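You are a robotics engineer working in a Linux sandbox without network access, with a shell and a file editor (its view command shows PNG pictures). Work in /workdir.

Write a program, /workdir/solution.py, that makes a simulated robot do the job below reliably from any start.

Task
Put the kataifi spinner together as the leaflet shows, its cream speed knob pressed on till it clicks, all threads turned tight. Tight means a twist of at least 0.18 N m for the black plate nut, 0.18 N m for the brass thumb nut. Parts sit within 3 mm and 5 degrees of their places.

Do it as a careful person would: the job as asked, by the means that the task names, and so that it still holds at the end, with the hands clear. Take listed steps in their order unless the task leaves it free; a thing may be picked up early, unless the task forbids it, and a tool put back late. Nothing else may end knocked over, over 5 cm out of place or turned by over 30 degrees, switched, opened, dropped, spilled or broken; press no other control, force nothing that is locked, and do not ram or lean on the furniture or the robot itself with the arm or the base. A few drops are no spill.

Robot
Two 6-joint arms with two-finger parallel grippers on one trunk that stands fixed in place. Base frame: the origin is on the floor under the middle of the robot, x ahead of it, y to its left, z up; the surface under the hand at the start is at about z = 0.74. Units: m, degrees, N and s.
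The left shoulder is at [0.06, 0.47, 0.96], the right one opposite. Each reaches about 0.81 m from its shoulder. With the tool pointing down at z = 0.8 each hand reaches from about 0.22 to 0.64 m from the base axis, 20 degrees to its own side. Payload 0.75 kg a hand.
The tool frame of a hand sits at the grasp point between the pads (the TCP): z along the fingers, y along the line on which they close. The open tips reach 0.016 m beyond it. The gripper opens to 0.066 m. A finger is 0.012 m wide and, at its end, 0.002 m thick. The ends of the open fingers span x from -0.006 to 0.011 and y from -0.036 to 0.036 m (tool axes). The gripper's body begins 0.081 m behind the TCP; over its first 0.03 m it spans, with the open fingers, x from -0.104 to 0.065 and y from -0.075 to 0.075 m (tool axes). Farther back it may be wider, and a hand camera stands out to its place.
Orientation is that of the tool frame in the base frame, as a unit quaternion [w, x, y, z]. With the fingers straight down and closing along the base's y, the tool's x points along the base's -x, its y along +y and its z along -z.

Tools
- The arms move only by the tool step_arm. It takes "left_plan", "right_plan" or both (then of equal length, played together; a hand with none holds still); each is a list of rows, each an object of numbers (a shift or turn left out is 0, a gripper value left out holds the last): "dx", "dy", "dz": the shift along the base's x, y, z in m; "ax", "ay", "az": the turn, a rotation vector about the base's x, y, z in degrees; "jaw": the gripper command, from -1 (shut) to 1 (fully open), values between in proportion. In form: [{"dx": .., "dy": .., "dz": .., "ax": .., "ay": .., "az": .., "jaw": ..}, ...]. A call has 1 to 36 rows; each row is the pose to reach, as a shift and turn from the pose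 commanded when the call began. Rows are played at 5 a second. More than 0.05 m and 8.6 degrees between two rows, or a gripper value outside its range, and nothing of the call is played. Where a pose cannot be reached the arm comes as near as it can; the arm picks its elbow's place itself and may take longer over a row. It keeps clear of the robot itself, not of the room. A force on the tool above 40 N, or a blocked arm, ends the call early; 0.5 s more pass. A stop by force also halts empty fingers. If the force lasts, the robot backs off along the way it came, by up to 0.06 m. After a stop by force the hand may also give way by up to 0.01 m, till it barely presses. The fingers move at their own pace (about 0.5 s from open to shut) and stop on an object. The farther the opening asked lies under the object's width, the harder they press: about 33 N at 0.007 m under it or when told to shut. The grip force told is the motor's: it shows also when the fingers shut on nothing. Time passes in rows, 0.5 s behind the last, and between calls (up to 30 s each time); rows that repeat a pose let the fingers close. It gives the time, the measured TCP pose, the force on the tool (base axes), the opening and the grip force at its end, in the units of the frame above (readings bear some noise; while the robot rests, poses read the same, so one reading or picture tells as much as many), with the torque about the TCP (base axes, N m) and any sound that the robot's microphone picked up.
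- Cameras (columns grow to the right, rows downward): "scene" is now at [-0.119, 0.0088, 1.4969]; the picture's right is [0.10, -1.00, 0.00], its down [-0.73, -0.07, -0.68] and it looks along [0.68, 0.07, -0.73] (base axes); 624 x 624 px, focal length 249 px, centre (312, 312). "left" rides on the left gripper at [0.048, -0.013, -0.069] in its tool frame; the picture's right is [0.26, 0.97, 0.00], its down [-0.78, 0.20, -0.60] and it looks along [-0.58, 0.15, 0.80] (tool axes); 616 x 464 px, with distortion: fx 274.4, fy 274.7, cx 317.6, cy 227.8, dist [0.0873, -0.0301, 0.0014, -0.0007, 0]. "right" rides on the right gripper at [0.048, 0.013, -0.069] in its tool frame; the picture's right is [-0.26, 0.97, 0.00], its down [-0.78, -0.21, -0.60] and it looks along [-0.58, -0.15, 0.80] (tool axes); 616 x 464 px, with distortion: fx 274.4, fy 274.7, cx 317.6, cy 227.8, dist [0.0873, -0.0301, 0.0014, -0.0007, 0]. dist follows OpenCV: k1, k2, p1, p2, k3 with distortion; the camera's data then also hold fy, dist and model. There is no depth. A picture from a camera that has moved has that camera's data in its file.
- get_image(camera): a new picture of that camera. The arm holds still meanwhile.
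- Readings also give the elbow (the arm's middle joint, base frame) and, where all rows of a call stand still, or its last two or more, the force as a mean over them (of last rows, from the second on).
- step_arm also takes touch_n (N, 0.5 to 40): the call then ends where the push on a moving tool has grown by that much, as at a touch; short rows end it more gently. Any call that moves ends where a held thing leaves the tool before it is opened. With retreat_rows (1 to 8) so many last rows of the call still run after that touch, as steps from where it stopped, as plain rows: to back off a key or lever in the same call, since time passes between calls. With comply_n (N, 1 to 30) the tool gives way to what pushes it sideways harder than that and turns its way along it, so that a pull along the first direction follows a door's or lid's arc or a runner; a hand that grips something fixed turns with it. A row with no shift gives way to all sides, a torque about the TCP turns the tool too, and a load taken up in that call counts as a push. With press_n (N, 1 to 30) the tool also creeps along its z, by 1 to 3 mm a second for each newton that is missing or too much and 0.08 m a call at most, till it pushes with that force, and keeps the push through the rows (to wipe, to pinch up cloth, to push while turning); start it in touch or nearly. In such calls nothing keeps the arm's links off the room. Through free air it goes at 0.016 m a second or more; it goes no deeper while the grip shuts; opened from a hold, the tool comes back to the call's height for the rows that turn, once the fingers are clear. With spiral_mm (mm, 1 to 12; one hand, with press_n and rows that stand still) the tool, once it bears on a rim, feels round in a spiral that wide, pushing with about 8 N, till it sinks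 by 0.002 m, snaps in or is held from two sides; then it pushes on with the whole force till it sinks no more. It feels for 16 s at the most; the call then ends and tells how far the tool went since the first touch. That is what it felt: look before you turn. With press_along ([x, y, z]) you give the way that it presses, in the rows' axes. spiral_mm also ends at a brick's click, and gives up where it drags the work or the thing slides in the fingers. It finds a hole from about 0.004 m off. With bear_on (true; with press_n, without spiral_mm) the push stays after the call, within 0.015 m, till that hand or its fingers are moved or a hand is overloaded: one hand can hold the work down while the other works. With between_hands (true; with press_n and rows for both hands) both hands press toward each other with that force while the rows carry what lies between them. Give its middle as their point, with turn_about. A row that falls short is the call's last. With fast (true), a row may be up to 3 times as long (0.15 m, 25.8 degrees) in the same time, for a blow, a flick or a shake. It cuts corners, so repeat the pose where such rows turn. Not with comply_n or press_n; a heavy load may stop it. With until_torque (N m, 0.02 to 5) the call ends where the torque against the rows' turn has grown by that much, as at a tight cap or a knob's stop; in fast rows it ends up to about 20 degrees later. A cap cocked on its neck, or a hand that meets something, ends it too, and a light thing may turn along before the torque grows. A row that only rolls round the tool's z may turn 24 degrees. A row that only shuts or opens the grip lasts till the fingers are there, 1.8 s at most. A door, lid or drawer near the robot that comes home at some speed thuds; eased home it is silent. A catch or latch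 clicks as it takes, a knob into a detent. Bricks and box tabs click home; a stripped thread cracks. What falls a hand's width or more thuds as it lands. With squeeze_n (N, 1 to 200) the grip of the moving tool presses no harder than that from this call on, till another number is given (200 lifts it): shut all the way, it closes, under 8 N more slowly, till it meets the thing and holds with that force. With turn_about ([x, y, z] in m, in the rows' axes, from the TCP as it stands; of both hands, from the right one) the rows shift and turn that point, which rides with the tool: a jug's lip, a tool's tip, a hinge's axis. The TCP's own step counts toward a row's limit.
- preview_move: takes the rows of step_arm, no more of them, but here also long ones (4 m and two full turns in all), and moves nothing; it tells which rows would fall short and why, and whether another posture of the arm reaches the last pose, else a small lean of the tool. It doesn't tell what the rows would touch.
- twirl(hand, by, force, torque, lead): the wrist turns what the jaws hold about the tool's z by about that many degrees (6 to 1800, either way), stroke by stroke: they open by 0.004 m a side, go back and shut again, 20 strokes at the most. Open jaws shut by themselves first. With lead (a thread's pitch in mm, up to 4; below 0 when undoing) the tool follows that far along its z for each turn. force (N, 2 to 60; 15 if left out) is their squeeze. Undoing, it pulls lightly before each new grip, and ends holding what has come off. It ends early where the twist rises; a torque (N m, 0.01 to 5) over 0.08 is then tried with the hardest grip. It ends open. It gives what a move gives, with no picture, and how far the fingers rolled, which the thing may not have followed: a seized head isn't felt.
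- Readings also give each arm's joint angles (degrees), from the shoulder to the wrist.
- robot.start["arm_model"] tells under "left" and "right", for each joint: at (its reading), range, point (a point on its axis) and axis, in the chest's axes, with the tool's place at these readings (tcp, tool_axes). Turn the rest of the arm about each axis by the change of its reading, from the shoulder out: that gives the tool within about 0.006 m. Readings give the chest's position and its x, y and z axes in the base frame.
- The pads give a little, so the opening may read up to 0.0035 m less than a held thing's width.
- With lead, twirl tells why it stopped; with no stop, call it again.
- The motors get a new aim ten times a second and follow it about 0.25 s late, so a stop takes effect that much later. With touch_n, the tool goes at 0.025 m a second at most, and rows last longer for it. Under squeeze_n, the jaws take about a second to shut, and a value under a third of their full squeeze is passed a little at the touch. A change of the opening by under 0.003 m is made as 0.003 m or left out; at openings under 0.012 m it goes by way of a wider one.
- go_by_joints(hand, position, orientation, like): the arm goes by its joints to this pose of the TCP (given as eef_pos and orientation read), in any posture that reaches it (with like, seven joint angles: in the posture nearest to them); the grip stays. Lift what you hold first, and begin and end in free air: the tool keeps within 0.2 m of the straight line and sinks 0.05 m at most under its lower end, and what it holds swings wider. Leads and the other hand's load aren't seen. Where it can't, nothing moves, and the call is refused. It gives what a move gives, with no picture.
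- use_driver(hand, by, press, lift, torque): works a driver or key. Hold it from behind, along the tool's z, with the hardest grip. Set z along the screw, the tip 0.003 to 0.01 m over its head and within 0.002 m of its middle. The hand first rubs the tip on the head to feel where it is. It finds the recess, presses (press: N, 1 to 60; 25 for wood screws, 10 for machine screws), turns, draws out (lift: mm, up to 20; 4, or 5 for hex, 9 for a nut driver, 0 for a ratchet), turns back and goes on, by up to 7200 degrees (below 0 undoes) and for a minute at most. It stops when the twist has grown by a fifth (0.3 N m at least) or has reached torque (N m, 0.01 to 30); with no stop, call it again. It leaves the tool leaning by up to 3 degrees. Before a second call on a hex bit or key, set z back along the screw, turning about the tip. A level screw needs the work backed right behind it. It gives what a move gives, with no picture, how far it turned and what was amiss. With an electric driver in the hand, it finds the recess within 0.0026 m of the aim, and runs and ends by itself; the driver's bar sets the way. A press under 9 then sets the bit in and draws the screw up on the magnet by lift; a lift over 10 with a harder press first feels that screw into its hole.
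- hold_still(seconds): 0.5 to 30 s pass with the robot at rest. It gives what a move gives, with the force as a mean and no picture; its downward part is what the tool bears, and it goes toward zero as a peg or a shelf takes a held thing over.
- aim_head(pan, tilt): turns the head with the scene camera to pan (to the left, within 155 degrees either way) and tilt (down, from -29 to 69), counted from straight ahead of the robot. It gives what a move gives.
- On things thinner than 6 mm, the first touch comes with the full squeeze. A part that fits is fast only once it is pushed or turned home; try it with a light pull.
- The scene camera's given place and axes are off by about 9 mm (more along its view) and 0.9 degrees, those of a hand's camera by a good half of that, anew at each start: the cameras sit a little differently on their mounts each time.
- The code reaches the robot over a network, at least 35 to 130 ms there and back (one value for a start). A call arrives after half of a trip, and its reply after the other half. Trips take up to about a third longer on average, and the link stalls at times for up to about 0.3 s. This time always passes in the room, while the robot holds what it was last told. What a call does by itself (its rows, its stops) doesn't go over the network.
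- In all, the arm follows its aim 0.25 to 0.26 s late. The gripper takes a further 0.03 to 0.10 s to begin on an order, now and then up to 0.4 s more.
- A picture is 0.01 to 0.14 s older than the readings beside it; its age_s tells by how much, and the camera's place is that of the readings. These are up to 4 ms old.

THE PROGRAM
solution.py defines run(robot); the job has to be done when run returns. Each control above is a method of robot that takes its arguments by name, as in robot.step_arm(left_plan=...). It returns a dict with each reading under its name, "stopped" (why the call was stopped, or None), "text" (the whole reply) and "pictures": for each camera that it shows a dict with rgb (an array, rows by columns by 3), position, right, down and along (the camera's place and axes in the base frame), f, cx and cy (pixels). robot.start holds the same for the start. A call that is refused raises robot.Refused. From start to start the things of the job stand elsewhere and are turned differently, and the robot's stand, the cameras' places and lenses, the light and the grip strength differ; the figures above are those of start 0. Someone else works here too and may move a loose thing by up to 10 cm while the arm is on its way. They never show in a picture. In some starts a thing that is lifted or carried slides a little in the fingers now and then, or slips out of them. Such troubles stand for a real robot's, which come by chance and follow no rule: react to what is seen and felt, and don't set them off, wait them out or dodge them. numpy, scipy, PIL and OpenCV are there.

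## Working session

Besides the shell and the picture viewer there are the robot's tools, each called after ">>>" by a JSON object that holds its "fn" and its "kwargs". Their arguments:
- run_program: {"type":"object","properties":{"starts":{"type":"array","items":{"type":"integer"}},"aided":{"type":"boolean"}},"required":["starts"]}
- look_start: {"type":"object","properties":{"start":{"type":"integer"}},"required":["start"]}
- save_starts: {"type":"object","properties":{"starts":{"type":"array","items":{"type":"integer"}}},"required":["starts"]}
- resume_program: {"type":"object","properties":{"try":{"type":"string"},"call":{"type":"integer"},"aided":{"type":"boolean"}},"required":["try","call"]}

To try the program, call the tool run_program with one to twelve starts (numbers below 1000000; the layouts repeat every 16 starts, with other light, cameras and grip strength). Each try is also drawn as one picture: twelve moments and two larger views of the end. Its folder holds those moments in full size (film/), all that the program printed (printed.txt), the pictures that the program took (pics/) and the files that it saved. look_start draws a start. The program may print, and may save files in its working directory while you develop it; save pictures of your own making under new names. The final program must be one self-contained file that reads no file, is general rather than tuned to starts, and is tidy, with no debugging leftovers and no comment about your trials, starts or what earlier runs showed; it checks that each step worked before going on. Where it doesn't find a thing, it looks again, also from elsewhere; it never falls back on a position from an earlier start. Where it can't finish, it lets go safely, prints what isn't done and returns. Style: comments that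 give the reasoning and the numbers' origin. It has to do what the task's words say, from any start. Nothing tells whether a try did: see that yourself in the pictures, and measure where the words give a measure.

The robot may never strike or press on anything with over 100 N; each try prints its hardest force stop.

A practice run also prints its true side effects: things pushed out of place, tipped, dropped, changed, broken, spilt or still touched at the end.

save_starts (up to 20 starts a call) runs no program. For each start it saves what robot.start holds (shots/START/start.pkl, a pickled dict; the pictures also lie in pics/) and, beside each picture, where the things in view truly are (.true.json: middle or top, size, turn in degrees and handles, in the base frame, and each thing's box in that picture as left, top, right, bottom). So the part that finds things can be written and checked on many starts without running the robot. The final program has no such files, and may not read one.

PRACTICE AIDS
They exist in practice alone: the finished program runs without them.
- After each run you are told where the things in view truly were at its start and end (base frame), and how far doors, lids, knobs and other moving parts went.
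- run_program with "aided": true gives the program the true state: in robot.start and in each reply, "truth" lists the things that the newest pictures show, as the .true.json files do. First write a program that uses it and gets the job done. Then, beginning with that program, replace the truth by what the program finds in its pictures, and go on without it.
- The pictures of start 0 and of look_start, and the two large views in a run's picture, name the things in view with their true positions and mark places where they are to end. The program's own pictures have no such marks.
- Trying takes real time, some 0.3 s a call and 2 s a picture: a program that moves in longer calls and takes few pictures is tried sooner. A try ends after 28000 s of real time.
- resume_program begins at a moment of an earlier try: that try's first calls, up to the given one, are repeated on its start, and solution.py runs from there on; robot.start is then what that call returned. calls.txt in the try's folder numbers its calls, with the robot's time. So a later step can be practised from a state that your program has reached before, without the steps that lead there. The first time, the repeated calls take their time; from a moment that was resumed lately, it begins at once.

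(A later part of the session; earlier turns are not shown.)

```bash
cd /workdir; cat src/i_job.py
```

```text
# ----------------------------------------------------------------------------
# Taking a part from one place to another
# ----------------------------------------------------------------------------

PICK_PLAYS = (16, 8, 4)  # mm by which the jaws are wider than a part: as a rule, and in tight room
PLACE_PLAYS = (8, 5)
PADS = pose([0.0028, 0, 0.009])  # about where the pads bear on a part
HOME = 2.2 * MM  # the 3 mm asked, less what a measurement may be off


def gripping(arm, kind):
    """Whether the shut jaws stand at this part's width; the pads give by up to 3.5 mm."""
    return -4 * MM < arm.opening - HOLDS[kind][0] * MM < 1.5 * MM


class Mover(Bench):
    failures = 0  # in the present step

    def on_base(self, x, y, z):
        return self.base.pose @ pose(np.array([x, y, z]) * MM)

    def nearest_hand(self, part):
        return min(self.hands, key=lambda hand: norm(hand.arm.tool[:3, 3] - part.middle))

    def resting(self, part):
        """The berth from which a part is taken: it has to rise off any peg, and above its neighbours."""
        if part.berth is not None:
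            return Berth(part.kind, part.pose, max(part.berth.entry - (part.pose - part.berth.pose)[2, 3], 0))
        if part.kind == "nozzle" and part.pose[2, 2] > 0.7:
            return Berth(part.kind, part.pose, NOZZLE_NECK * MM)
        return Berth(part.kind, part.pose, 0, 0.018 + min(np.ptp(apply(part.pose, part.shape.skin)[:, 2]), 0.03))

    def plan(self, hand, part, source, targets, limit=np.inf):
        """The cost of taking part from source to one of the targets, the grip's place and opening."""
        poses, costs = grips(part.kind)
        # After a failure, chance has a say, so that the same is not tried over and over.
        costs = costs + min(self.failures, 3) * np.random.default_rng(self.failures).random(len(costs))
        around = self.obstacles(without=part)
        with_part = self.obstacles(without=part)
        with_part.groups += Obstacles([(part.shape, source.pose)]).groups
        pick = Reach(hand, [source], poses, with_part, PICK_PLAYS)
        if not pick.cost.min() < limit:
            return np.inf, None, None
        cost, k, places = cheapest([pick, Reach(hand, targets, poses, around, PLACE_PLAYS)], costs, limit)
        return (cost, None, None) if k is None else (cost, pick.tools[places[0], k], pick.opening[places[0], k])

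    def look_at(self, hand, part, slant):
        """A picture of a part from close by, about slant degrees off the vertical."""
        hand.arm.set_opening(FULL_OPENING) if hand.arm.opening < 0.06 and self.is_clear(hand) else None
        size = np.ptp(part.shape.skin, axis=0).max()
        q, tools = vantages(hand.eye, part.middle, [0.14 + 0.35 * size, 0.18 + 0.35 * size], (0, 12, 24, 36, 48))
        cameras = (tools @ hand.eye.mount)[:, :3, 3]
        offset = cameras - part.middle
        costs = 300 * norm(offset) + 80 * np.abs(norm(unit(offset)[:, :2]) - np.sin(np.radians(slant)))
        costs += 0.15 * norm((q - hand.arm.joints) * EFFORT) + 5 * strain(q) + 10 * self.failures * self.rng.random(len(q))
        costs += 50 * crosses(part.middle, cameras, [s for other in self.parts if other is not part and not
                                                     overlap(part, other) for s in other.solids])
        view = self.look_from(hand, q, tools, costs)
        if view is None:
            raise Trouble(f"cannot get a look at the {part.kind}")
        return view

    def is_clear(self, hand):
        """Whether the jaws can open all the way where they are."""
        fingers = np.concatenate([gripper_skin(hand.name, opening)[0] for opening in (0.02, 0.04, FULL_OPENING)])
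        return self.obstacles().clearance(hand.arm.tool, fingers)[0] > 5 * MM

    def inspect(self, hand, part):
        """Notes exactly where a part lies, and whether its neighbours are still where they were."""
        view = self.look_at(hand, part, 0)
        self.confirm(part, view, 5)
        if HOLDS[part.kind][2] == 90:
            part.pose = part.pose @ spin((square_turn(part, view) - yaw_of(part.pose)) * Z)
            self.confirm(part, view, 1)
        self.recheck([view])
        if self.lost:
            raise Trouble(f"something near the {part.kind} has been moved")

    def confirm(self, part, view, shift):
        fit = fit_part(part, [view], self.hiding(part), shift, 3)
        dbg("   confirm", view.index, fit and (round(fit.share, 2), fit.count, mmdeg(change(inv(part.pose) @ fit.pose))))
        if fit is None or fit.total < 12:
            return
        if fit.share < 0.35:
            self.lose(part)
            raise Trouble(f"the {part.kind} is not where it was")
        part.pose = levelled(fit.pose, part.pose)

    def pick(self, hand, part, targets):
        arm = hand.arm
        self.inspect(hand, part)
        source = self.resting(part)
        cost, tool, opening = self.plan(hand, part, source, targets)
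        if tool is None:
            raise Trouble(f"no grip for the {part.kind}")
        grip = inv(part.pose) @ tool
        dbg("pick", part.kind, hand.name, round(cost, 1), "lean", round(angle(tool[:3, 2], -Z)), "cam low" if tool[2, 0] < 0 else "cam high", arm.inverse(tool).round(), round(opening / MM))
        arm.set_opening(opening)
        self.travel(hand, arm.inverse(raised(tool, source.rise)))
        self.confirm(part, hand.eye.look(), 2)
        tool = part.pose @ grip
        arm.descend(tool, np.clip((opening - HOLDS[part.kind][0] * MM) / 3, 1.2 * MM, 2.5 * MM))
        arm.set_opening(0)
        dbg("   closed", arm.opening, arm.reading("grip_force"), mmdeg(change(inv(tool) @ arm.tool)))
        if not gripping(arm, part.kind):
            self.lose(part)
            raise Trouble(f"the {part.kind} did not come between the fingers")
        self.parts.remove(part)
        if part.kind == "rack" and part.home is None:
            part.home = part.pose
        part.berth = None
        hand.hold(part)
        hand.in_hand, hand.source = inv(arm.tool) @ part.pose, source
        hand.in_hand[1, 3] -= apply(hand.in_hand, HOLDS[part.kind][1] * MM * Z)[1]  # the jaws centre it
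        arm.slide(raised(arm.tool, source.rise), 0.35)
        self.see_in_hand(hand)

    def see_in_hand(self, hand):
        """Measures how the part sits. The pads fix all but a slide between them and a pivot about them."""
        part, held = hand.held, hand.in_hand
        if not gripping(hand.arm, part.kind):
            raise Trouble(f"the {part.kind} has slipped")
        view = hand.eye.look()
        carry = carry_over(inv(held) @ PADS)
        spread = carry @ spread_of([2, 0.3, 2], [0.5, 2, 0.5]) @ carry.T
        if HOLDS[part.kind][2] == 90:  # a round part can also roll between them, which shows by its square hole
            spread += spread_of(0, [0, 0, 3])
        sighting = [(part.shape, view, hand.eye.mount, placed(self.base.solids, inv(view.tool)))]
        fit = Fit(held, spread, sighting, (12, 8, 5, 3, 2))
        if fit.share < 0.6:  # it may have slid farther than the first search reaches
            slides = self.rng.normal(0, [5 * MM, 0, 5 * MM, 0, np.radians(6), 0], (24, 6))
            other = max((Fit(PADS @ nudge(x) @ inv(PADS) @ held, spread, sighting, (12, 8, 5, 3, 2)) for x in slides),
                        key=lambda fit: fit.count)
            fit = other if other.count > 1.25 * fit.count + 2 else fit
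        dbg("   in hand", view.index, round(fit.share, 2), fit.count, mmdeg(np.linalg.solve(carry, change(inv(held) @ fit.pose))), note=(view.index, part.kind, held, fit.pose))
        if fit.share > 0.3:
            hand.in_hand = fit.pose
        return view

    def carry(self, hand, targets):
        """Takes what the hand holds to above the best of the targets; returns the pose to put it in."""
        for slack in (0, 4, 8):  # for a part that sits otherwise in the fingers than planned
            reach = Reach(hand, targets, inv(hand.in_hand)[None], self.obstacles(), PLACE_PLAYS, slack)
            cost, k, places = cheapest([reach], np.zeros(1))
            if k is not None:
                break
        else:
            raise Trouble(f"cannot take the {hand.held.kind} to its place")
        i = places[0]
        self.travel(hand, hand.arm.inverse(raised(reach.tools[i, 0], reach.berths[i].rise)))
        return reach.berths[i], reach.places[i], reach.opening[i, 0]

    def lower(self, hand, berth, place):
        """Lowers what the hand holds till it bears; tells how high its middle and its ends stay."""
        arm, part = hand.arm, hand.held
        holes = np.outer(POSTS, X) * MM * (HOLDS[part.kind][2] == 180) * np.ptp(part.shape.skin[:, 0]) / 0.31

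        def heights():
            dbg("      at", mmdeg(change(inv(place) @ arm.tool @ hand.in_hand)), arm.reading("force"))
            return (apply(arm.tool @ hand.in_hand, holes) - apply(place, holes))[:, 2]

        above = raised(place, berth.entry + 2.5 * MM) @ inv(hand.in_hand)
        # Pegs and holes have about 1.5 mm of play and chamfer between them.
        arm.descend(above, 0.9 * MM if berth.entry else 3 * MM, apply(hand.in_hand, holes))
        dbg(snap="over " + part.kind)
        left, stuck = heights().mean(), 0
        # The heights are good to 2 mm, and feeling round with a part that is home would drag the base along.
        while left > berth.proud + (3.5 if stuck else 1.5) * MM and stuck < (2 if berth.entry else 1):
            arm.press(5, spiral_mm=3) if stuck else arm.press(3, left - berth.proud)
            before, left = left, heights().mean()
            # A plain press goes 80 mm at most; if it went less, the part is bearing on something.
            stuck = 0 if before - left > (2 * MM if stuck else 0.07) else stuck + 1
        self.see_in_hand(hand)
        return heights()

    def put(self, hand, targets):
        """Puts what the hand holds on the best of the targets, and lets go."""
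        arm, part = hand.arm, hand.held
        berth, place, opening = self.carry(hand, targets)
        for _ in range(3):
            view = self.see_in_hand(hand)
            if berth.seat:
                before = self.base.pose
                self.follow_base(view, placed(part.shape.solids, view.tool @ hand.in_hand))
                place = self.base.pose @ inv(before) @ place
            left = self.lower(hand, berth, place)
            # Once it is well on its pegs it is let go, for a part that wedges in the fingers then slides home.
            if left.max() < max(berth.proud + 4 * MM, berth.entry - 8 * MM if berth.entry else 6 * MM):
                break
            arm.slide(raised(arm.tool, max(berth.rise - left.min(), 0)))
        else:
            raise Trouble(f"the {part.kind} does not go into its place")
        twist = yaw_of(inv(place) @ arm.tool @ hand.in_hand)
        if HOLDS[part.kind][2] == 90 and berth.seat and 2 < abs(twist) < 8:  # a square hole has 5 degrees of play
            dbg("   untwist", twist)
            arm.slide(place @ spin(-twist * Z) @ inv(place) @ arm.tool)
            arm.press(3)
        arm.set_opening(opening)
        hand.hold(None)
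        part.pose, part.berth = raised(place, berth.proud), berth
        self.parts.append(part)
        arm.slide(raised(arm.tool, max(berth.rise - left.min(), 0.02)), 0.5)

    def is_down(self, hand, part, most):
        """Whether a part stands at most so high above its seat; gives it up if it is not over it at all."""
        yaw, heights = yaw_of(inv(self.base.pose) @ part.pose), []
        for slant in (36, 22, 48):  # bad news is checked from elsewhere
            view = self.look_at(hand, part, slant)
            seat = self.follow_base(view) @ flat(*np.array(part.berth.seat) * MM, yaw)
            sighting, spread = [(part.shape, view, view.camera, self.hiding(part))], resting_spread(part, [0.6, 0.6, 4], 1.5)
            fit = max((Fit(raised(seat, height), spread, sighting, (8, 5, 3, 2))
                       for height in np.arange(0, part.berth.entry + 0.003, 0.006)), key=lambda fit: fit.share)
            off = inv(seat) @ fit.pose
            dbg("   SEAT", part.kind, view.index, round(fit.share, 2), fit.count, mmdeg(change(off)), truth(part), note=(view.index, part.kind, inv(view.tool) @ seat, inv(view.tool) @ fit.pose))
            if fit.share > 0.35 and norm(off[:2, 3]) < 3 * MM:
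                heights.append(max(off[2, 3], 0))
                part.pose = self.on_base(*part.berth.seat) @ flat(0, 0, np.median(heights), yaw)
                if np.median(heights) < most and angle(off[:3, 2], Z) < 4:
                    return True
        if not heights:
            self.lose(part)
            raise Trouble(f"the {part.kind} is not on its seat")
        return False

    def withdraw(self, hand):
        """Takes a hand straight up until it is clear, or as far as it can go."""
        tools = np.array([raised(hand.arm.tool, height) for height in np.arange(0, 0.14, 0.01)])
        tools = tools[:np.argmin(np.r_[within_limits(hand.arm.inverse(tools), -8), False])]
        if len(tools) > 1:
            k = np.argmax(np.r_[self.obstacles().clearance(tools[:-1], hand.skin()) > 0.015, True])
            if k or not hand.held:
                hand.arm.slide(tools[max(k, 1)])

    def let_go(self, hand):
        """The last resort for a part that can be taken nowhere: lowers it until it bears, and opens."""
        arm = hand.arm
        for _ in range(5):
            height = arm.tool[2, 3]
            arm.press(3, 0.08)
            if height - arm.tool[2, 3] < 0.06:
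                break
        arm.set_opening(min(arm.opening + 8 * MM, FULL_OPENING))

    def recover(self):
        """After a failure: gets both hands clear and empty, and notes a part that has slipped out."""
        for hand in self.hands:
            arm = hand.arm
            if hand.held and hand.source is None:
                self.let_go(hand)
            if hand.held and not gripping(arm, hand.held.kind):
                dbg("   SLIPPED", hand.held.kind, arm.opening, arm.tool[:3, 3])
                self.lost.append(arm.tool[:2, 3])
                hand.hold(None)
            if not hand.held and arm.reading("grip_force") > 5:
                arm.set_opening(min(arm.opening + 8 * MM, FULL_OPENING))
            if np.abs(arm.joints - hand.parked)[:3].max() > 5:
                self.withdraw(hand)
            if hand.held:
                part, source, hand.source = hand.held, hand.source, None
                self.see_in_hand(hand)
                spots = self.clear_spots(part, range(0, 360, 30), 0.03)
                spots = spots[np.argsort(norm(spots[:, :3, 3] - arm.tool[:3, 3]))[:60]]
                self.put(hand, [source] + [Berth(part.kind, T, 0) for T in spots])

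    def shove(self, part):
        """Pushes a part away from the base's wall with the tips of the shut fingers."""
        self.inspect(self.nearest_hand(part), part)
        ways = turn(yaw_of(self.base.pose) * Z) @ np.array([X, Y, -X, -Y]).T
        wall = Obstacles([(BASE_BOX, self.base.pose)])
        away = ways.T[wall.clearance([pose(0.01 * way) @ part.pose for way in ways.T], part.shape.skin, 0.1, False).argmax()]
        others = Obstacles([(other.shape, other.pose) for other in self.parts[1:] if other is not part])
        distances = np.arange(0.012, 0.031, 0.003)
        free = others.clearance([pose(d * away) @ part.pose for d in distances], part.shape.skin, table=False) > 1 * MM
        distance = distances[max(np.argmin(np.r_[free, False]) - 1, 0)]
        # The hand leans away from the wall, so that the fingers' thick roots stay clear of it.
        azimuth, sideways = np.degrees(np.arctan2(away[1], away[0])), np.cross(Z, away)
        turns = np.array([spin((azimuth + a) * Z) @ spin(lean * Y) @ spin((roll - a) * Z) @ pose(R=DOWN)
                          for a in (-45, 0, 45) for lean in (15, 22, 30) for roll in range(0, 360, 45)])
        tips = gripper_skin("left", 0)[0]
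        turns[:, :2, 3] = part.middle[:2] - 0.016 * turns[:, :2, 2]
        turns[:, 2, 3] = part.middle[2] - 2.5 * MM - (turns[:, 2, :3] @ tips.T).min(1)
        shifts = [(back, aside) for back in np.arange(4, 32, 1.5) for aside in (0, -8, 8, -16, 16)]
        tools = np.concatenate([pose((aside * sideways - back * away) * MM) @ turns for back, aside in shifts])
        obstacles = self.obstacles()
        gaps = np.concatenate([obstacles.clearance(some, tips, 0.004, False) for some in np.split(tools, len(shifts))])
        costs = 8 * ramp(gaps, 0.004, 0.001) + np.repeat([abs(aside) / 8 + back / 10 for back, aside in shifts], len(turns))
        stages = np.array([raised(tools, 0.06), tools, pose((distance + 0.003) * away) @ tools])
        costs = np.array([np.where(gaps > MM, costs, np.inf) + strain(hand.arm.inverse(stages)).max(0) for hand in self.hands])
        for k in np.argsort(costs, None)[:np.isfinite(costs).sum()]:
            hand, tool = self.hands[k // len(tools)], tools[k % len(tools)]
            way_down = [raised(tool, height) for height in (0, 0.01, 0.02, 0.04, 0.06)]
            if (obstacles.clearance(way_down, tips, table=False).min() > MM
                    and obstacles.clearance(way_down, gripper_skin(hand.name, 0)[1]).min() > 0.008):
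                break
        else:
            raise Trouble(f"cannot get at the {part.kind}")
        dbg("shove", part.kind, hand.name, distance, hand.arm.inverse(tool).round(), gaps[k % len(tools)], shifts[k % len(tools) // len(turns)])
        hand.arm.set_opening(0)
        self.travel(hand, hand.arm.inverse(raised(tool, 0.06)))
        hand.arm.descend(tool, 1.2 * MM)
        self.lose(part)
        hand.arm.slide(pose((distance + 0.003) * away) @ tool, 0.1)
        hand.arm.slide(raised(hand.arm.tool, 0.06))
```

```bash
cd /workdir; cat src/j_job.py
```

```text
# ----------------------------------------------------------------------------
# The job
# ----------------------------------------------------------------------------

# The leaflet's steps: the kind of part, its seats in the base's frame, the height at which
# it first meets what it goes on or into, and how far it then stands proud of its seat (mm).
STEPS = [
    ("hub", [(0, 0, BASE_TOP)], SPINDLE_TOP, 0),
    ("plate", [(0, 0, 64)], SPINDLE_TOP, 0),
    ("plate nut", [(0, 0, 86)], SPINDLE_TOP, 7),
    ("sleeve", [(x, 0, BASE_TOP) for x in POSTS], POST_TOP, 0),
    ("bar", [(0, 0, 112)], POST_TOP, 0),
    ("nozzle", [(x, 0, 122 - NOZZLE_NECK) for x in NOZZLE_HOLES], 122, 0),
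    ("hopper", [(0, 0, 122)], POST_TOP, 0),
    ("thumb nut", [(x, 0, 136) for x in POSTS], POST_TOP, 7),
    ("lid", [(0, 0, 172)], 178, 0),
    ("knob", [(*SHAFT, 53)], SHAFT_TOP, 2),
]
PATIENCE = 10  # the failures within one step after which the job is given up
MISHAPS = (Trouble, ValueError)  # the latter from a fit that has nothing to go by
PITCH = 1.25 * MM  # M8
TIGHT = 0.3  # N m: the 0.18 asked, and room for the joints' friction in the reading
TURN_PLAY = 9  # mm by which the jaws open between strokes
EXTRA_MOVE = 5  # what a second move costs, in the units of strain
NEAR = 0.035  # the room that a finger needs beside a part, with a tall neighbour
Move = collections.namedtuple("Move", "cost hand part targets", defaults=(None,) * 3)


def distance(a, b):
    """The gap between two parts, up to 0.05 m."""
    return min(Obstacles([(p.shape, p.pose)]).clearance(q.pose, q.shape.skin, 0.05, False)[0] for p, q in ((a, b), (b, a)))


class Job(Mover):
    def open_seats(self, kind, seats, entry, proud):
        taken = [part.berth.seat for part in self.parts if part.kind == kind and part.fitted]
        return [Berth(kind, self.on_base(*seat), (entry - seat[2]) * MM, seat=seat, proud=proud * MM)
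                for seat in seats if seat not in taken]

    def bridges(self):
        """Poses in which the plate lies across the gap between the base and the rack."""
        piers = [part for part in self.parts if part.kind in ("base", "rack") or (part.kind == "nozzle" and part.pose[2, 2] > 0.7)]
        points = np.concatenate([apply(part.pose, part.shape.skin) for part in piers])
        for offset in [(x, y) for x in (-0.135, -0.15) for y in (-0.06, -0.03, 0, 0.03, 0.06)]:
            centre = self.base.pose[:2, 3] + offset
            N, d = hull(points[norm(points[:, :2] - centre) < 0.1])
            N, d = N[N[:, 2] > 0.1], d[N[:, 2] > 0.1]
            # It rests on the face of their hull that lies under its middle, if that is so for 12 mm around.
            heights = (d - (centre + 0.012 * circle(8)[:, :2]) @ N[:, :2].T) / N[:, 2]
            k = heights.mean(0).argmin()
            if angle(N[k], Z) < 9 and (heights[:, k] - heights.min(1)).max() < 0.5 * MM:
                T = pose([*centre, heights[:, k].mean()], turn(np.degrees(np.cross(Z, N[k]))))
                yield from (T @ spin(yaw * Z) for yaw in (0, 30, 60))

    def stands(self, part):
        """Places where a part can be set down to be taken anew, by the other hand if need be."""
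        kind, racks = part.kind, [rack.pose for rack in self.loose("rack")]
        if kind == "plate":
            berths = [Berth(kind, T, 0) for T in self.bridges()]
        elif kind == "nozzle":
            berths = [Berth(kind, rack @ pose(np.array([x, 0, RACK_TOP - NOZZLE_NECK]) * MM), NOZZLE_NECK * MM)
                      for rack in racks for x in RACK_HOLES]
            spots = self.clear_spots(part, range(0, 360, 45), 0.045)
            for side in SIDE.values() if len(spots) else ():
                distances = norm(spots[:, :2, 3] - [0.4, 0.27 * side])
                berths += [Berth(kind, T, 0) for T in spots[np.argsort(distances)[:8]]]
        else:
            xs = (-50, -25, 0, 25, 50) if HOLDS[kind][2] == 180 else (-72, -36, 0, 36, 72)
            places = [rack @ pose(np.array([x, 0, RACK_TOP]) * MM) for rack in racks for x in xs]
            deck = 70 if any(other.kind == "plate" and other.fitted for other in self.parts) else BASE_TOP
            if not any(other.kind == "bar" and other.fitted for other in self.parts):
                places += [self.on_base(x, y, deck) for x in (-45, 0, 45) for y in (-65, 65)]
            berths = [Berth(kind, T, 0) for T in places]
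        others = self.obstacles(without=part)
        return [berth for berth in berths if others.clearance(
            raised(berth.pose, 6 * MM), part.shape.skin, table=False)[0] > (-5 * MM if berth.entry else 4 * MM)]

    def direct(self, parts, targets, limit=np.inf):
        """The cheapest single move of one of the parts to one of the targets."""
        best = Move(limit)
        for part in parts if targets else ():
            for hand in self.hands:
                cost = self.plan(hand, part, self.resting(part), targets, best.cost)[0]
                if cost < best.cost:
                    best = Move(cost, hand, part, targets)
        return best

    def relay(self, parts, seats, limit):
        """The cheapest move to a stand, counting the move from there to a seat."""
        best = Move(limit)
        for part in parts if limit > EXTRA_MOVE else ():
            for stand in self.stands(part):
                rest = EXTRA_MOVE + min(self.plan(hand, part, stand, seats, best.cost - EXTRA_MOVE)[0] for hand in self.hands)
                move = self.direct([part], [stand], best.cost - rest) if rest < best.cost else Move(np.inf)
                if move.part:
                    best = move._replace(cost=move.cost + rest)
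        return best

    def put_aside(self, other, parts):
        """A move that takes a part well away from the given ones: onto the table, or else onto a stand."""
        if any(part.middle[2] > other.top[2] - 0.012 and distance(part, other) < 3 * MM for part in self.parts[1:] if part is not other):
            return Move(np.inf)  # something lies on it
        wanted = Obstacles([(part.shape, part.pose) for part in parts])
        for margin in (0.06, 0.04, 0.025, 0.01, None):
            if margin:
                spots = self.clear_spots(other, yaw_of(other.pose) + np.r_[-90:91:30, -8, 8], margin)
                berths = [Berth(other.kind, T, 0) for T in spots[self.rng.permutation(len(spots))[:150]]]
            else:
                berths = self.stands(other) if other.kind != "rack" else []
            berths = [berth for berth in berths if wanted.clearance(berth.pose, other.shape.skin, 0.05, False)[0] > NEAR]
            move = self.direct([other], berths, 12)
            if move.part:
                break
        return move

    def make_room(self, parts, seats, limit):
        """The cheapest move that takes a loose neighbour out of the way of one of the parts."""
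        best, others = Move(limit), [other for other in self.parts[1:] if not other.fitted]
        for other in others if limit > EXTRA_MOVE else ():
            near = [part for part in parts if part is not other and distance(part, other) < NEAR]
            if near:
                index = self.parts.index(other)
                self.parts.remove(other)
                then = self.direct(near, seats, best.cost - EXTRA_MOVE)
                then = min(then, self.relay(near, seats, then.cost), key=lambda move: move.cost)
                self.parts.insert(index, other)
                # If no one neighbour is to blame, any is taken away, for several may be.
                if then.part or best.cost == np.inf:
                    move = self.put_aside(other, near)
                    if move.part:
                        best = move._replace(cost=min(then.cost, 100) + EXTRA_MOVE)
        return best

    def choose(self, parts, seats):
        """The best next move toward getting one of the parts onto one of the seats."""
        best = Move(np.inf)
        for way in (self.direct, self.relay, self.make_room):
            move = way(parts, seats, best.cost)
            best = move if move.part else best
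        dbg("choose", parts[0].kind, round(best.cost, 1), best.part and (best.hand.name, best.part.kind, "direct" if best.targets is seats else "aside"))
        return best

    def bring(self, parts, seats):
        """Makes that move; if there is none, it frees a part that lies too near the base."""
        move = self.choose(parts, seats)
        if move.part:
            self.pick(move.hand, move.part, move.targets)
            self.put(move.hand, move.targets)
            return
        for part in parts:
            if part.middle[2] < TABLE + 0.04 and distance(part, self.base) < NEAR:
                return self.shove(part)
        raise Trouble(f"found no way to move the {parts[0].kind}")

    def widest_stroke(self, hand, nut):
        """The worth of a hand's best stroke about a nut's axis, and the tool's poses along it."""
        poses, costs = (a[np.abs(np.array(LEANS) - 15) <= 35] for a in grips(nut.kind))
        tools = np.array([self.on_base(*nut.berth.seat) @ spin(-a * Z) for a in range(0, 360, 10)])[:, None] @ poses
        q = hand.arm.inverse(tools)
        good = (strain(q) < 3) & (strain(hand.arm.inverse(raised(tools, 0.025))) < np.inf)
        fingers, body = gripper_skin(hand.name, (HOLDS[nut.kind][0] + TURN_PLAY) * MM)
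        around = self.obstacles(without=nut)
        if good.any():
            clear = raised(tools[good], 2 * MM)
            good[good] = (around.clearance(clear, body, 0.01) > 6 * MM) & (around.clearance(clear, fingers, 0.005) > 1.5 * MM)
        links = good & np.roll(good, -1, 0) & (np.abs(np.roll(q, -1, 0) - q).max(-1) < 22)
        best = (-np.inf, None)
        for k, cost in enumerate(costs):
            for first in np.flatnonzero(links[:, k] & ~np.roll(links[:, k], 1)):
                n = min(np.roll(links[:, k], -first).argmin(), 24)
                best = max(best, (n - 3 * cost, np.roll(tools[:, k], -first, 0)[:n + 1]), key=lambda pair: pair[0])
        return best

    def tighten(self, nut):
        """Turns a nut down, stroke by stroke, until two strokes running end at the twist asked."""
        (_, tools), hand = max(((self.widest_stroke(hand, nut), hand) for hand in self.hands), key=lambda x: x[0][0])
        if tools is None or len(tools) < 4:
            raise Trouble(f"cannot get round the {nut.kind}")
        arm, wide = hand.arm, (HOLDS[nut.kind][0] + TURN_PLAY) * MM
        dbg("tighten", nut.kind, hand.name, len(tools) * 10 - 10, "lean", round(angle(tools[0][:3, 2], -Z)))
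        height = (nut.pose - self.on_base(*nut.berth.seat))[2, 3]
        arm.set_opening(wide)
        self.travel(hand, arm.inverse(raised(tools[0], height + 0.022)))
        arm.descend(raised(tools[0], height + 1 * MM), 2 * MM)
        turned, stops = 0, 0
        while stops < 2 and turned < 3200:  # 7 mm of thread are 2000 degrees
            path = arm.inverse(raised(tools, max(height - PITCH * turned / 360, 0) + 1 * MM))
            if turned or stops:
                back = arm.inverse(raised(tools[done::-1], max(height - PITCH * turned / 360, 0) + 4 * MM))
                arm.follow(back[1::2] if done > 2 else back, 2.4)
                arm.step(path[0], learn=False)
            start = arm.tool
            arm.set_opening(0)
            if not gripping(arm, nut.kind):
                raise Trouble(f"the {nut.kind} did not come between the fingers")
            # A light push helps the thread to catch within the first turn and a half.
            push = dict(press_n=3, press_along=[0, 0, -1]) if turned < 540 and height > 3 * MM else {}
            stopped = arm.follow(path[1:], 0.5 if stops else 1, until_torque=TIGHT, **push)
            arm.command = None if push else arm.command
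            done = norm(path - arm.joints).argmin()
            dbg("      stroke", turned, done, mmdeg(change(inv(tools[0]) @ start))[:3], arm.opening, arm.reading("torque")[2], bool(stopped))
            arm.set_opening(wide)
            if stopped and "torque" not in stopped:
                raise Trouble(stopped)
            turned, stops = turned + 10 * done, (1 + stops * (done <= 3)) * bool(stopped)
        arm.slide(raised(arm.tool, 0.025))
        if not self.is_down(hand, nut, HOME) or stops < 2:
            raise Trouble(f"the {nut.kind} is not yet down and tight")

    def press_home(self, knob):
        """Presses on the knob's top with the tips of the shut fingers, ever harder until it clicks."""
        tips, body = gripper_skin("left", 0)
        tools = np.array([pose(R=lean_tool(azimuth, lean)) for lean in range(-40, 41, 5) for azimuth in range(0, 360, 15)])
        # The tips touch with their middle, or, if they lean, with their lower edge.
        touch = np.array([[2.8 - 4.9 * np.sign(tool[2, 0].round(3)), 0, 16] for tool in tools]) * MM
        tools[:, :3, 3] = knob.top - np.einsum("kij,kj->ki", tools[:, :3, :3], touch)
        room = self.obstacles(without=knob).clearance(tools, np.r_[tips, body], 0.015)
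        costs = np.where(room > 6 * MM, 3 * ramp(room, 0.015, 0.006) + 10 * (1 + tools[:, 2, 2]), np.inf)
        costs = np.array([costs + strain(hand.arm.inverse(np.array([raised(tools, 0.03), tools]))).max(0) for hand in self.hands])
        if costs.min() == np.inf:
            raise Trouble("cannot get at the knob")
        hand, tool = self.hands[costs.argmin() // len(tools)], tools[costs.argmin() % len(tools)]
        arm = hand.arm
        dbg("press_home", hand.name, round(costs.min(), 1), "lean", round(angle(tool[:3, 2], -Z)), arm.inverse(tool).round())
        arm.set_opening(0)
        self.travel(hand, arm.inverse(raised(tool, 0.03)))
        arm.descend(raised(tool, 3 * MM), 1.5 * MM)
        for force in (8, 16, 23, 30, 30):  # push fits take 6 to 30 N
            if not self.clicked():
                arm.press(force, 0.012)
                dbg("      press", force, mmdeg(change(inv(tool) @ arm.tool)), arm.reading("force"))
        arm.slide(raised(tool, 0.03))
        if not self.is_down(hand, knob, HOME) or not self.clicked():
            raise Trouble("the knob has not clicked home")

    def clicked(self):
        return "snap" in self.link.heard or "click" in self.link.heard

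    def finish(self, part):
        """Sees that a part which was put on its seat is home, and makes it fast if it has to be."""
        hand = self.nearest_hand(part)
        if not self.is_down(hand, part, part.berth.proud + HOME):
            seat, part.berth = part.berth, Berth(part.kind, part.berth.pose, part.berth.entry)
            self.pick(hand, part, [seat])
            self.put(hand, [seat])
            raise Trouble(f"the {part.kind} had not gone home")
        if part.kind.endswith("nut"):
            self.tighten(part)
        if part.kind == "knob":
            self.press_home(part)
        part.fast = True

    def put_back(self):
        """Takes the rack back if it was moved out of the way; tells whether it was."""
        for rack in self.loose("rack"):
            if rack.home is not None:
                if norm((rack.pose - rack.home)[:3, 3]) > 0.02 or abs(yaw_of(inv(rack.home) @ rack.pose)) > 10:
                    self.bring([rack], [Berth(rack.kind, rack.home, 0)])
                    self.inspect(self.nearest_hand(rack), rack)
                    return True
                rack.home = None
        return False

    def find_seated(self, seats):
        """Looks whether a missing part has slipped out of the fingers onto one of its seats."""
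        for berth in seats:
            part = Part(berth.kind, berth.pose)
            if self.missing(part.kind) > 0:
                part.berth = berth
                self.parts.append(part)
                with contextlib.suppress(Trouble):
                    self.is_down(self.nearest_hand(part), part, berth.entry)
        self.lost = []

    def advance(self, kind, *seating):
        """Makes the next move of a step; tells whether there was one to make."""
        unfinished = [part for part in self.parts if part.kind == kind and part.fitted and not part.fast]
        seats = self.open_seats(kind, *seating)
        if self.lost:
            self.search()
        elif seats and not self.loose(kind) and not unfinished:
            self.find_seated(seats)
            self.search(everywhere=True)
            if self.missing(kind) == len(seats):
                self.failures += 3
                raise Trouble(f"cannot find the {kind}")
        elif unfinished:
            self.finish(unfinished[0])
        elif seats:
            self.bring(self.loose(kind), seats)
        else:
            return self.put_back()
        return True

    def do_step(self, step):
        self.failures, self.link.heard, upset = 0, [], False
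        for _ in range(40 + 6 * len(step[1])):
            try:
                if upset:
                    self.recover()
                    upset = False
                if not self.advance(*step):
                    return
                dbg(snap="after " + step[0])
            except MISHAPS as trouble:
                self.failures, upset = self.failures + 1, True
                dbg("TROUBLE", trouble, "" if isinstance(trouble, Trouble) else _tb.format_exc(), snap="trouble")
                if self.failures > PATIENCE:
                    raise
        raise Trouble(f"getting nowhere with the {step[0]}")

    def stand_down(self):
        """Ends with both hands empty and away from the work, and the rack in its place."""
        for _ in range(3):
            with contextlib.suppress(*MISHAPS):
                self.recover()
                self.put_back()
                for hand in self.hands:
                    self.go(hand, hand.parked)
                return


def run(robot):
    job, steps = Job(robot), list(STEPS)
    try:
        if not job.surveyed:
            job.survey()
            job.search(everywhere=True)
        while steps:
            job.do_step(steps[0])
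            steps.pop(0)
        print("Done: the spinner is put together.")
    except MISHAPS as trouble:
        print(f"Not done: {', '.join(step[0] for step in steps)} ({trouble}).")
    if job.surveyed:
        job.stand_down()
```

```bash
cd /workdir; cat src/h_job.py
```

```text
# ----------------------------------------------------------------------------
# The hands at the bench: getting about, and keeping track of what lies where.
# ----------------------------------------------------------------------------

PARKED = np.array([15, -25, 115, 0, 85, 0])  # the left arm's joints; the right one's mirror them
MIRROR = np.array([-1, 1, 1, -1, 1, -1])
DECKS = {"base": BASE_TOP, "plate": 6, "rack": RACK_TOP, "bar": 10}  # level tops, in mm
# A nozzle can also hang on the rack's edge, with its shank against the side.
RACK_RIM = [(x, y) for x in range(-114, 115, 3) for y in (-28.5, 28.5)] + [(x, y) for x in (-120, 120) for y in range(-24, 25, 3)]
SHARP = 4  # the sharpness at which a nozzle is found surely: as from 0.5 m straight above


class Hand:
    def __init__(self, link, name):
        self.name, self.arm = name, Arm(link, name)
        self.eye = Eye(self.arm)
        self.parked = PARKED * (MIRROR if name == "right" else 1)
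        self.held = self.in_hand = self.source = None  # a part, its pose in the tool, its last berth

    def hold(self, part):
        self.held, self.arm.load = part, LOADS.get(part.kind, 0) if part else 0

    def skin(self):
        points = np.concatenate(gripper_skin(self.name, round(self.arm.opening, 3)))
        return np.r_[points, apply(self.in_hand, self.held.shape.skin)] if self.held else points


class Bench:
    def __init__(self, robot):
        self.link = Link(robot)
        self.hands = [Hand(self.link, name) for name in SIDE]
        self.rng = np.random.default_rng(0)
        self.base = None
        self.parts = []  # all that is known and not in a hand, the base and the rack too
        self.lost = []  # where parts were last known that have gone from there
        self.surveyed = False

    def obstacles(self, without=None):
        things = [(ROBOT, np.eye(4))]
        if self.surveyed:
            things.append((LEAFLET, self.leaflet))
        else:  # the leaflet stands somewhere close behind the base, and anything may lie anywhere
            place = pose(self.base.pose[:3, 3])
            things.append((leaflet_shape(300), pose(0.135 * X) @ place))
            things.append((Shape().block([-300, -800, 0], [300, 800, 160]), place))
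        return Obstacles(things + [(part.shape, part.pose) for part in self.parts if part is not without])

    def hiding(self, part):
        return [solid for other in self.parts if other is not part for solid in other.solids]

    def loose(self, kind):
        return [part for part in self.parts if part.kind == kind and not part.fitted]

    def travel(self, hand, goal):
        """Takes a hand through free air to these joints, the other hand out of its way."""
        for other in self.hands:
            if other is not hand and np.abs(other.arm.joints - other.parked)[:3].max() > 5:
                self.go(other, other.parked)
        self.go(hand, goal)

    def go(self, hand, goal):
        route = plan_route(hand.arm, goal, self.obstacles(), hand.skin(), self.rng)
        stopped = hand.arm.follow(route, 0.6 if hand.held else 1) or hand.arm.step(goal, learn=False)["stopped"]
        if stopped:
            raise Trouble(stopped)

    def look_from(self, hand, q, tools, costs):
        """A picture from the cheapest of these vantages that is clear; None if none is."""
        obstacles, points = self.obstacles(), hand.skin()
        for k in np.argsort(costs)[:200]:
            if obstacles.clearance(tools[k], points)[0] > 0.02:
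                self.travel(hand, q[k])
                return hand.eye.look()
        return None

    def calibrate(self):
        """Finds the base, and by it the cameras' and the arms' errors; returns the views."""
        pictures = self.link.robot.start["pictures"]
        scene = View(pictures["scene"])
        # The base stands crosswise, somewhere between the two arms.
        guess = inv(scene.camera) @ flat(0.5, 0, TABLE, -90)
        seen = scene.camera @ cover_teal(scene, guess, spread_of([100, 50, 1], [0.1, 0.1, 8]), self.rng)
        self.base = Part("base", flat(*seen[:2, 3], TABLE, yaw_of(seen)))
        self.parts = [self.base]
        first = [hand.eye.look(pictures[hand.name]) for hand in self.hands]
        for hand, view in zip(self.hands, first):
            hand.arm.set_opening(0.04)
            if not hand.eye.find_mount([view, hand.eye.look()]):
                raise Trouble(f"the {hand.name} camera does not show its fingers")
            hand.arm.set_opening(FULL_OPENING)
        self.calibration = Calibration([hand.eye for hand in self.hands])
        self.calibration.add_thing(self.base)
        views = []
        for hand in self.hands:
            taken, found = [], 0
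            while found < 6 and len(taken) < 10:
                q, tools = vantages(hand.eye, self.base.pose[:3, 3] + 0.05 * Z, (0.26, 0.33), (0, 15, 30, 45))
                costs = 0.35 * norm((q - (hand.arm.joints if taken else hand.parked)) * EFFORT)
                if taken:  # postures unlike the earlier ones tell the joints' errors apart
                    costs -= np.min([norm((q - t) * [2, 1.5, 1, 0.6, 1, 0.5]) for t in taken], 0)
                views.append(self.look_from(hand, q, tools, costs))
                taken.append(hand.arm.joints)
                found += self.calibration.add_base_view(views[-1], self.rng)
            if found < 3:
                raise Trouble("the base is not to be found")
            hand.eye.wood = wood_in(views[-len(taken):])
        self.calibration.refine(views, (8, 4), [BASE_BOX])
        self.calibration.refine(views, (3, 2))
        return views

    def scan(self, views, low, high, sharp=SHARP):
        """Adds pictures to views until they show this part of the table sharply."""
        cells = np.stack(np.meshgrid(*(np.arange(a, b, 0.02) for a, b in zip(low, high)), [TABLE + 0.01]), -1)
        cells, solids = cells.reshape(-1, 3), self.hiding(None)
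        cells = cells[~crosses(cells.mean(0) + 50 * Z, cells + 0.02 * Z, solids)]

        def missed(view, cells):
            return cells[(sharpness(view, cells) < sharp) | crosses(view.camera[:3, 3], cells, solids)]

        for view in views:
            cells = missed(view, cells)
        for hand in sorted(self.hands, key=lambda h: norm(h.arm.tool[:2, 3] - (low + high) / 2)):
            hand.arm.set_opening(FULL_OPENING)
            pattern = hand.eye.look()
            for _ in range(3 + sharp):
                near = cells[SIDE[hand.name] * cells[:, 1] > -0.06]
                if len(near) < 4:
                    break
                height = min(0.32, 0.7 / np.sqrt(sharp))
                targets = near[self.rng.permutation(len(near))[:8]]
                q, tools = map(np.concatenate, zip(*(vantages(hand.eye, t, [height], (0, 20)) for t in targets)))
                gains = np.array([(sharpness(pattern, near, tool @ hand.eye.mount) > 1.1 * sharp).sum() for tool in tools])
                if gains.max(initial=0) < 4:
                    break
                view = self.look_from(hand, q, tools, 0.001 * norm((q - hand.arm.joints) * EFFORT) - gains / gains.max())
                if view is None:
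                    break
                views.append(view)
                cells = missed(view, cells)

    def table(self):
        """The corners of the table's part that the arms reach."""
        middle = self.base.pose[:2, 3]
        return middle - [0.28, 0.58], middle + [0.2, 0.58]

    def missing(self, kind):
        return COUNTS.get(kind, 1) - sum(part.kind == kind for part in self.parts)

    def find(self, views, low, high):
        """Adds to the known parts those that are missing and show in these views."""
        for kind in RESTS:
            if kind == "thumb nut":  # before a nozzle's head is mistaken for one
                self.find_racked(views, [(x, 0) for x in RACK_HOLES])
            if self.missing(kind) > 0:
                self.parts += find_parts(kind, self.missing(kind), views, self.parts, low - 0.06, high + 0.06)
        if self.missing("nozzle") > 0:
            self.find_racked(views, RACK_RIM)

    def find_fallen(self, views):
        """Adds the missing parts that have come to rest on top of others."""
        for under in [part for part in self.parts if part.kind in DECKS]:
            floor, skin = under.pose[2, 3] + DECKS[under.kind] * MM, apply(under.pose, under.shape.skin)
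            for kind in RESTS:
                if self.missing(kind) > 0:
                    found = find_parts(kind, self.missing(kind), views, self.parts,
                                       skin.min(0)[:2] - 0.03, skin.max(0)[:2] + 0.03, floor)
                    self.parts += [part for part in found if crosses(part.middle, [part.middle - Z], under.solids)[0]]

    def lose(self, part):
        dbg("   LOST", part.kind, part.middle)
        self.parts.remove(part)
        self.lost.append(part.middle[:2])

    def recheck(self, views):
        """Follows the loose parts that these views show well, and gives up those that are gone."""
        for part in [part for part in self.parts[1:] if not part.fitted]:
            # A worth of 2.5 is that of a full view from 0.4 m above.
            fit = fit_part(part, views, self.hiding(part), 4, 4, least=2.5)
            if fit and fit.total >= 20 and fit.share < 0.25:
                dbg("   recheck", [v.index for v in views], part.kind, fit.share, fit.total)
                self.lose(part)
            elif fit and fit.share > 0.5:
                part.pose = levelled(fit.pose, part.pose)

    def search(self, everywhere=False):
        """Looks for what is missing: around where it was, and if need be all over, at last from nearer."""
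        low, high = self.table()
        areas = [(np.clip(p - 0.14, low, high - 0.1), np.clip(p + 0.14, low + 0.1, high), 2 * SHARP) for p in self.lost]
        for low, high, sharp in areas + [(low, high, SHARP)] + [(low, high, 2 * SHARP)] * everywhere:
            if any(self.missing(kind) > 0 for kind in RESTS):
                dbg("search", [kind for kind in RESTS if self.missing(kind) > 0], low, high, sharp)
                views = []
                self.scan(views, low, high, sharp)
                if views:
                    self.recheck(views)
                    self.find(views, low, high)
                    self.find_fallen(views)
        self.lost = []

    def follow_base(self, view, hiding=()):
        """Takes note if the base has been shifted; returns its pose as this view has it."""
        base = self.base
        sighting = [(base.shape, view, view.camera, self.hiding(base) + list(hiding))]
        fit = Fit(base.pose, resting_spread(base, [1.5, 1.5, 0.6], [0.1, 0.1, 0.5]), sighting, (8, 5, 3, 2))
        dbg("   base", view.index, round(fit.share, 2), fit.total, mmdeg(change(inv(base.pose) @ fit.pose)))
        if fit.total < 30:
            return base.pose
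        if fit.share < 0.35:
            shifts = np.stack(np.meshgrid(*[np.arange(-0.1, 0.11, 0.02)] * 2, [0]), -1).reshape(-1, 3)
            spread = resting_spread(base, [12, 12, 0.6], [0.1, 0.1, 8])
            fit = max((Fit(pose(shift) @ base.pose, spread, sighting, (20, 12, 6, 3, 2)) for shift in shifts),
                      key=lambda fit: fit.count)
            if fit.share < 0.5 or fit.count < 30:
                return base.pose
        shift = levelled(fit.pose, base.pose) @ inv(base.pose)
        posts = apply(base.pose, np.outer(POSTS, X) * MM)
        if norm(apply(shift, posts) - posts).max() > 0.8 * MM:  # twice the scatter between views
            dbg("   BASE MOVED")
            for part in [base] + [part for part in self.parts if part.fitted]:
                part.pose = shift @ part.pose
        return fit.pose

    def find_racked(self, views, places):
        """Adds the nozzles that hang by their heads at these places on the rack."""
        for rack in self.loose("rack"):
            parts = [Part("nozzle", rack.pose @ pose(np.array([x, y, RACK_TOP - NOZZLE_NECK]) * MM)) for x, y in places]
            brass = np.array([colour_at(views, "brass", part.top - 3 * MM * Z, 6 * MM) for part in parts])
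            for part in [parts[k] for k in np.argsort(-brass) if brass[k] > 0.4]:
                if self.missing("nozzle") > 0 and not any(overlap(part, other) for other in self.loose("nozzle")):
                    fit = fit_part(part, views, self.hiding(part), 2)
                    dbg("   racked", part.middle, fit and (round(fit.share, 2), fit.total, mmdeg(change(inv(part.pose) @ fit.pose))))
                    if fit and fit.share > 0.4:
                        part.pose = levelled(fit.pose, part.pose)
                        self.parts.append(part)

    def survey(self):
        views = self.calibrate()
        self.scan(views, *self.table())
        self.find(views, *self.table())
        # The larger parts pin the calibration down at the sides of the table, too.
        for part in self.parts:
            if part.kind in ("rack", "plate", "bar", "hopper", "lid", "hub", "sleeve"):
                part.pose = flat(*part.pose[:2, 3], TABLE, yaw_of(part.pose))
                self.calibration.add_thing(part)
        self.calibration.refine(views, (6, 4, 3, 2, 2))
        # The base is the same both ways round but for the knob's shaft, in its steel washer.
        teal = [colour_at(views, "teal", apply(self.base.pose, np.array([k * SHAFT[0], k * SHAFT[1], 53]) * MM), 6 * MM)
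                for k in (1, -1)]
        if teal[0] > teal[1]:
            self.base.pose = self.base.pose @ spin(180 * Z)
        self.find_leaflet(views)
        self.note_clutter(views)
        self.surveyed = True

    def find_leaflet(self, views):
        """The leaflet's foot: the stretch of its width, behind the base, at which the wood ends."""
        x, y = self.base.pose[:2, 3]
        xs, ys = x + np.arange(0.11, 0.27, 0.005), y + np.arange(-0.37, 0.37, 0.005)
        wood = plan_view(views, "wood", xs, ys, TABLE)[0]
        cells = np.stack(np.meshgrid(xs, ys, [TABLE], indexing="ij"), -1)[:, :, 0]

        def contrast(T):
            behind, aside, _ = np.moveaxis(apply(inv(T), cells), -1, 0)
            outside = np.maximum(-behind, np.abs(aside) - LEAFLET_HALF * MM)
            return wood[(outside > 0) & (outside < 0.015) & (behind < 0.04)].mean() - wood[(outside < 0) & (behind < 0.04)].mean()

        feet = [flat(x + a, y + b, TABLE, yaw) for a in np.arange(0.13, 0.22, 0.008)
                for b in np.arange(-0.12, 0.121, 0.01) for yaw in range(-9, 10, 3)]
        self.leaflet = pose(-0.01 * X) @ max(feet, key=contrast)  # with 10 mm to spare

    def note_clutter(self, views):
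        """Maps how far each cell of the table is from its edges and from things that are not the job's."""
        low, high = self.table()
        xs, ys = (np.arange(a, b, 0.01) for a, b in zip(low - 0.06, high + 0.08))
        wood, seen = plan_view(views, "wood", xs, ys, TABLE)
        self.cells = np.stack(np.meshgrid(xs, ys, [TABLE], indexing="ij"), -1)[:, :, 0]
        bare = (wood * seen > 0.5) & (self.cells[..., 0] > low[0])
        for part in self.parts:  # seen aslant, a part hides the table out to half its height
            skin = apply(part.pose, part.shape.skin)
            N, d = hull(skin[:, :2])
            bare |= (self.cells[..., :2] @ N.T - d).max(-1) < 0.015 + 0.5 * np.ptp(skin[:, 2])
        bare[[0, 1, -1]], bare[:, [0, -1]] = False, False
        self.room = 0.01 * cv2.distanceTransform(bare.astype(np.uint8), cv2.DIST_L2, 3)

    def clear_spots(self, part, yaws, margin):
        """Poses on the bare table at which a part keeps margin from all the others."""
        rest = RESTS[part.kind][0][2]
        cells = self.cells[::2, ::2].reshape(-1, 3)
        poses = np.array([flat(*cell, yaw) @ rest for cell in cells for yaw in yaws])
        skin = part.shape.skin[apply(rest, part.shape.skin)[:, 2] < 0.007]
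        index = ((skin @ poses[:, :3, :3].transpose(0, 2, 1) + poses[:, None, :3, 3] - self.cells[0, 0]) / 0.01).round()
        i, j = (np.clip(index[..., k], 0, n - 1).astype(int) for k, n in enumerate(self.room.shape))
        poses = poses[self.room[i, j].min(1) > min(margin + 0.005, 0.025)]
        if not len(poses):
            return poses
        others = self.obstacles(without=part)
        others.groups += Obstacles([(other.shape, other.home) for other in self.parts if other.home is not None]).groups
        return poses[others.clearance(raised(poses, 5 * MM), skin, margin, table=False) >= margin]
```

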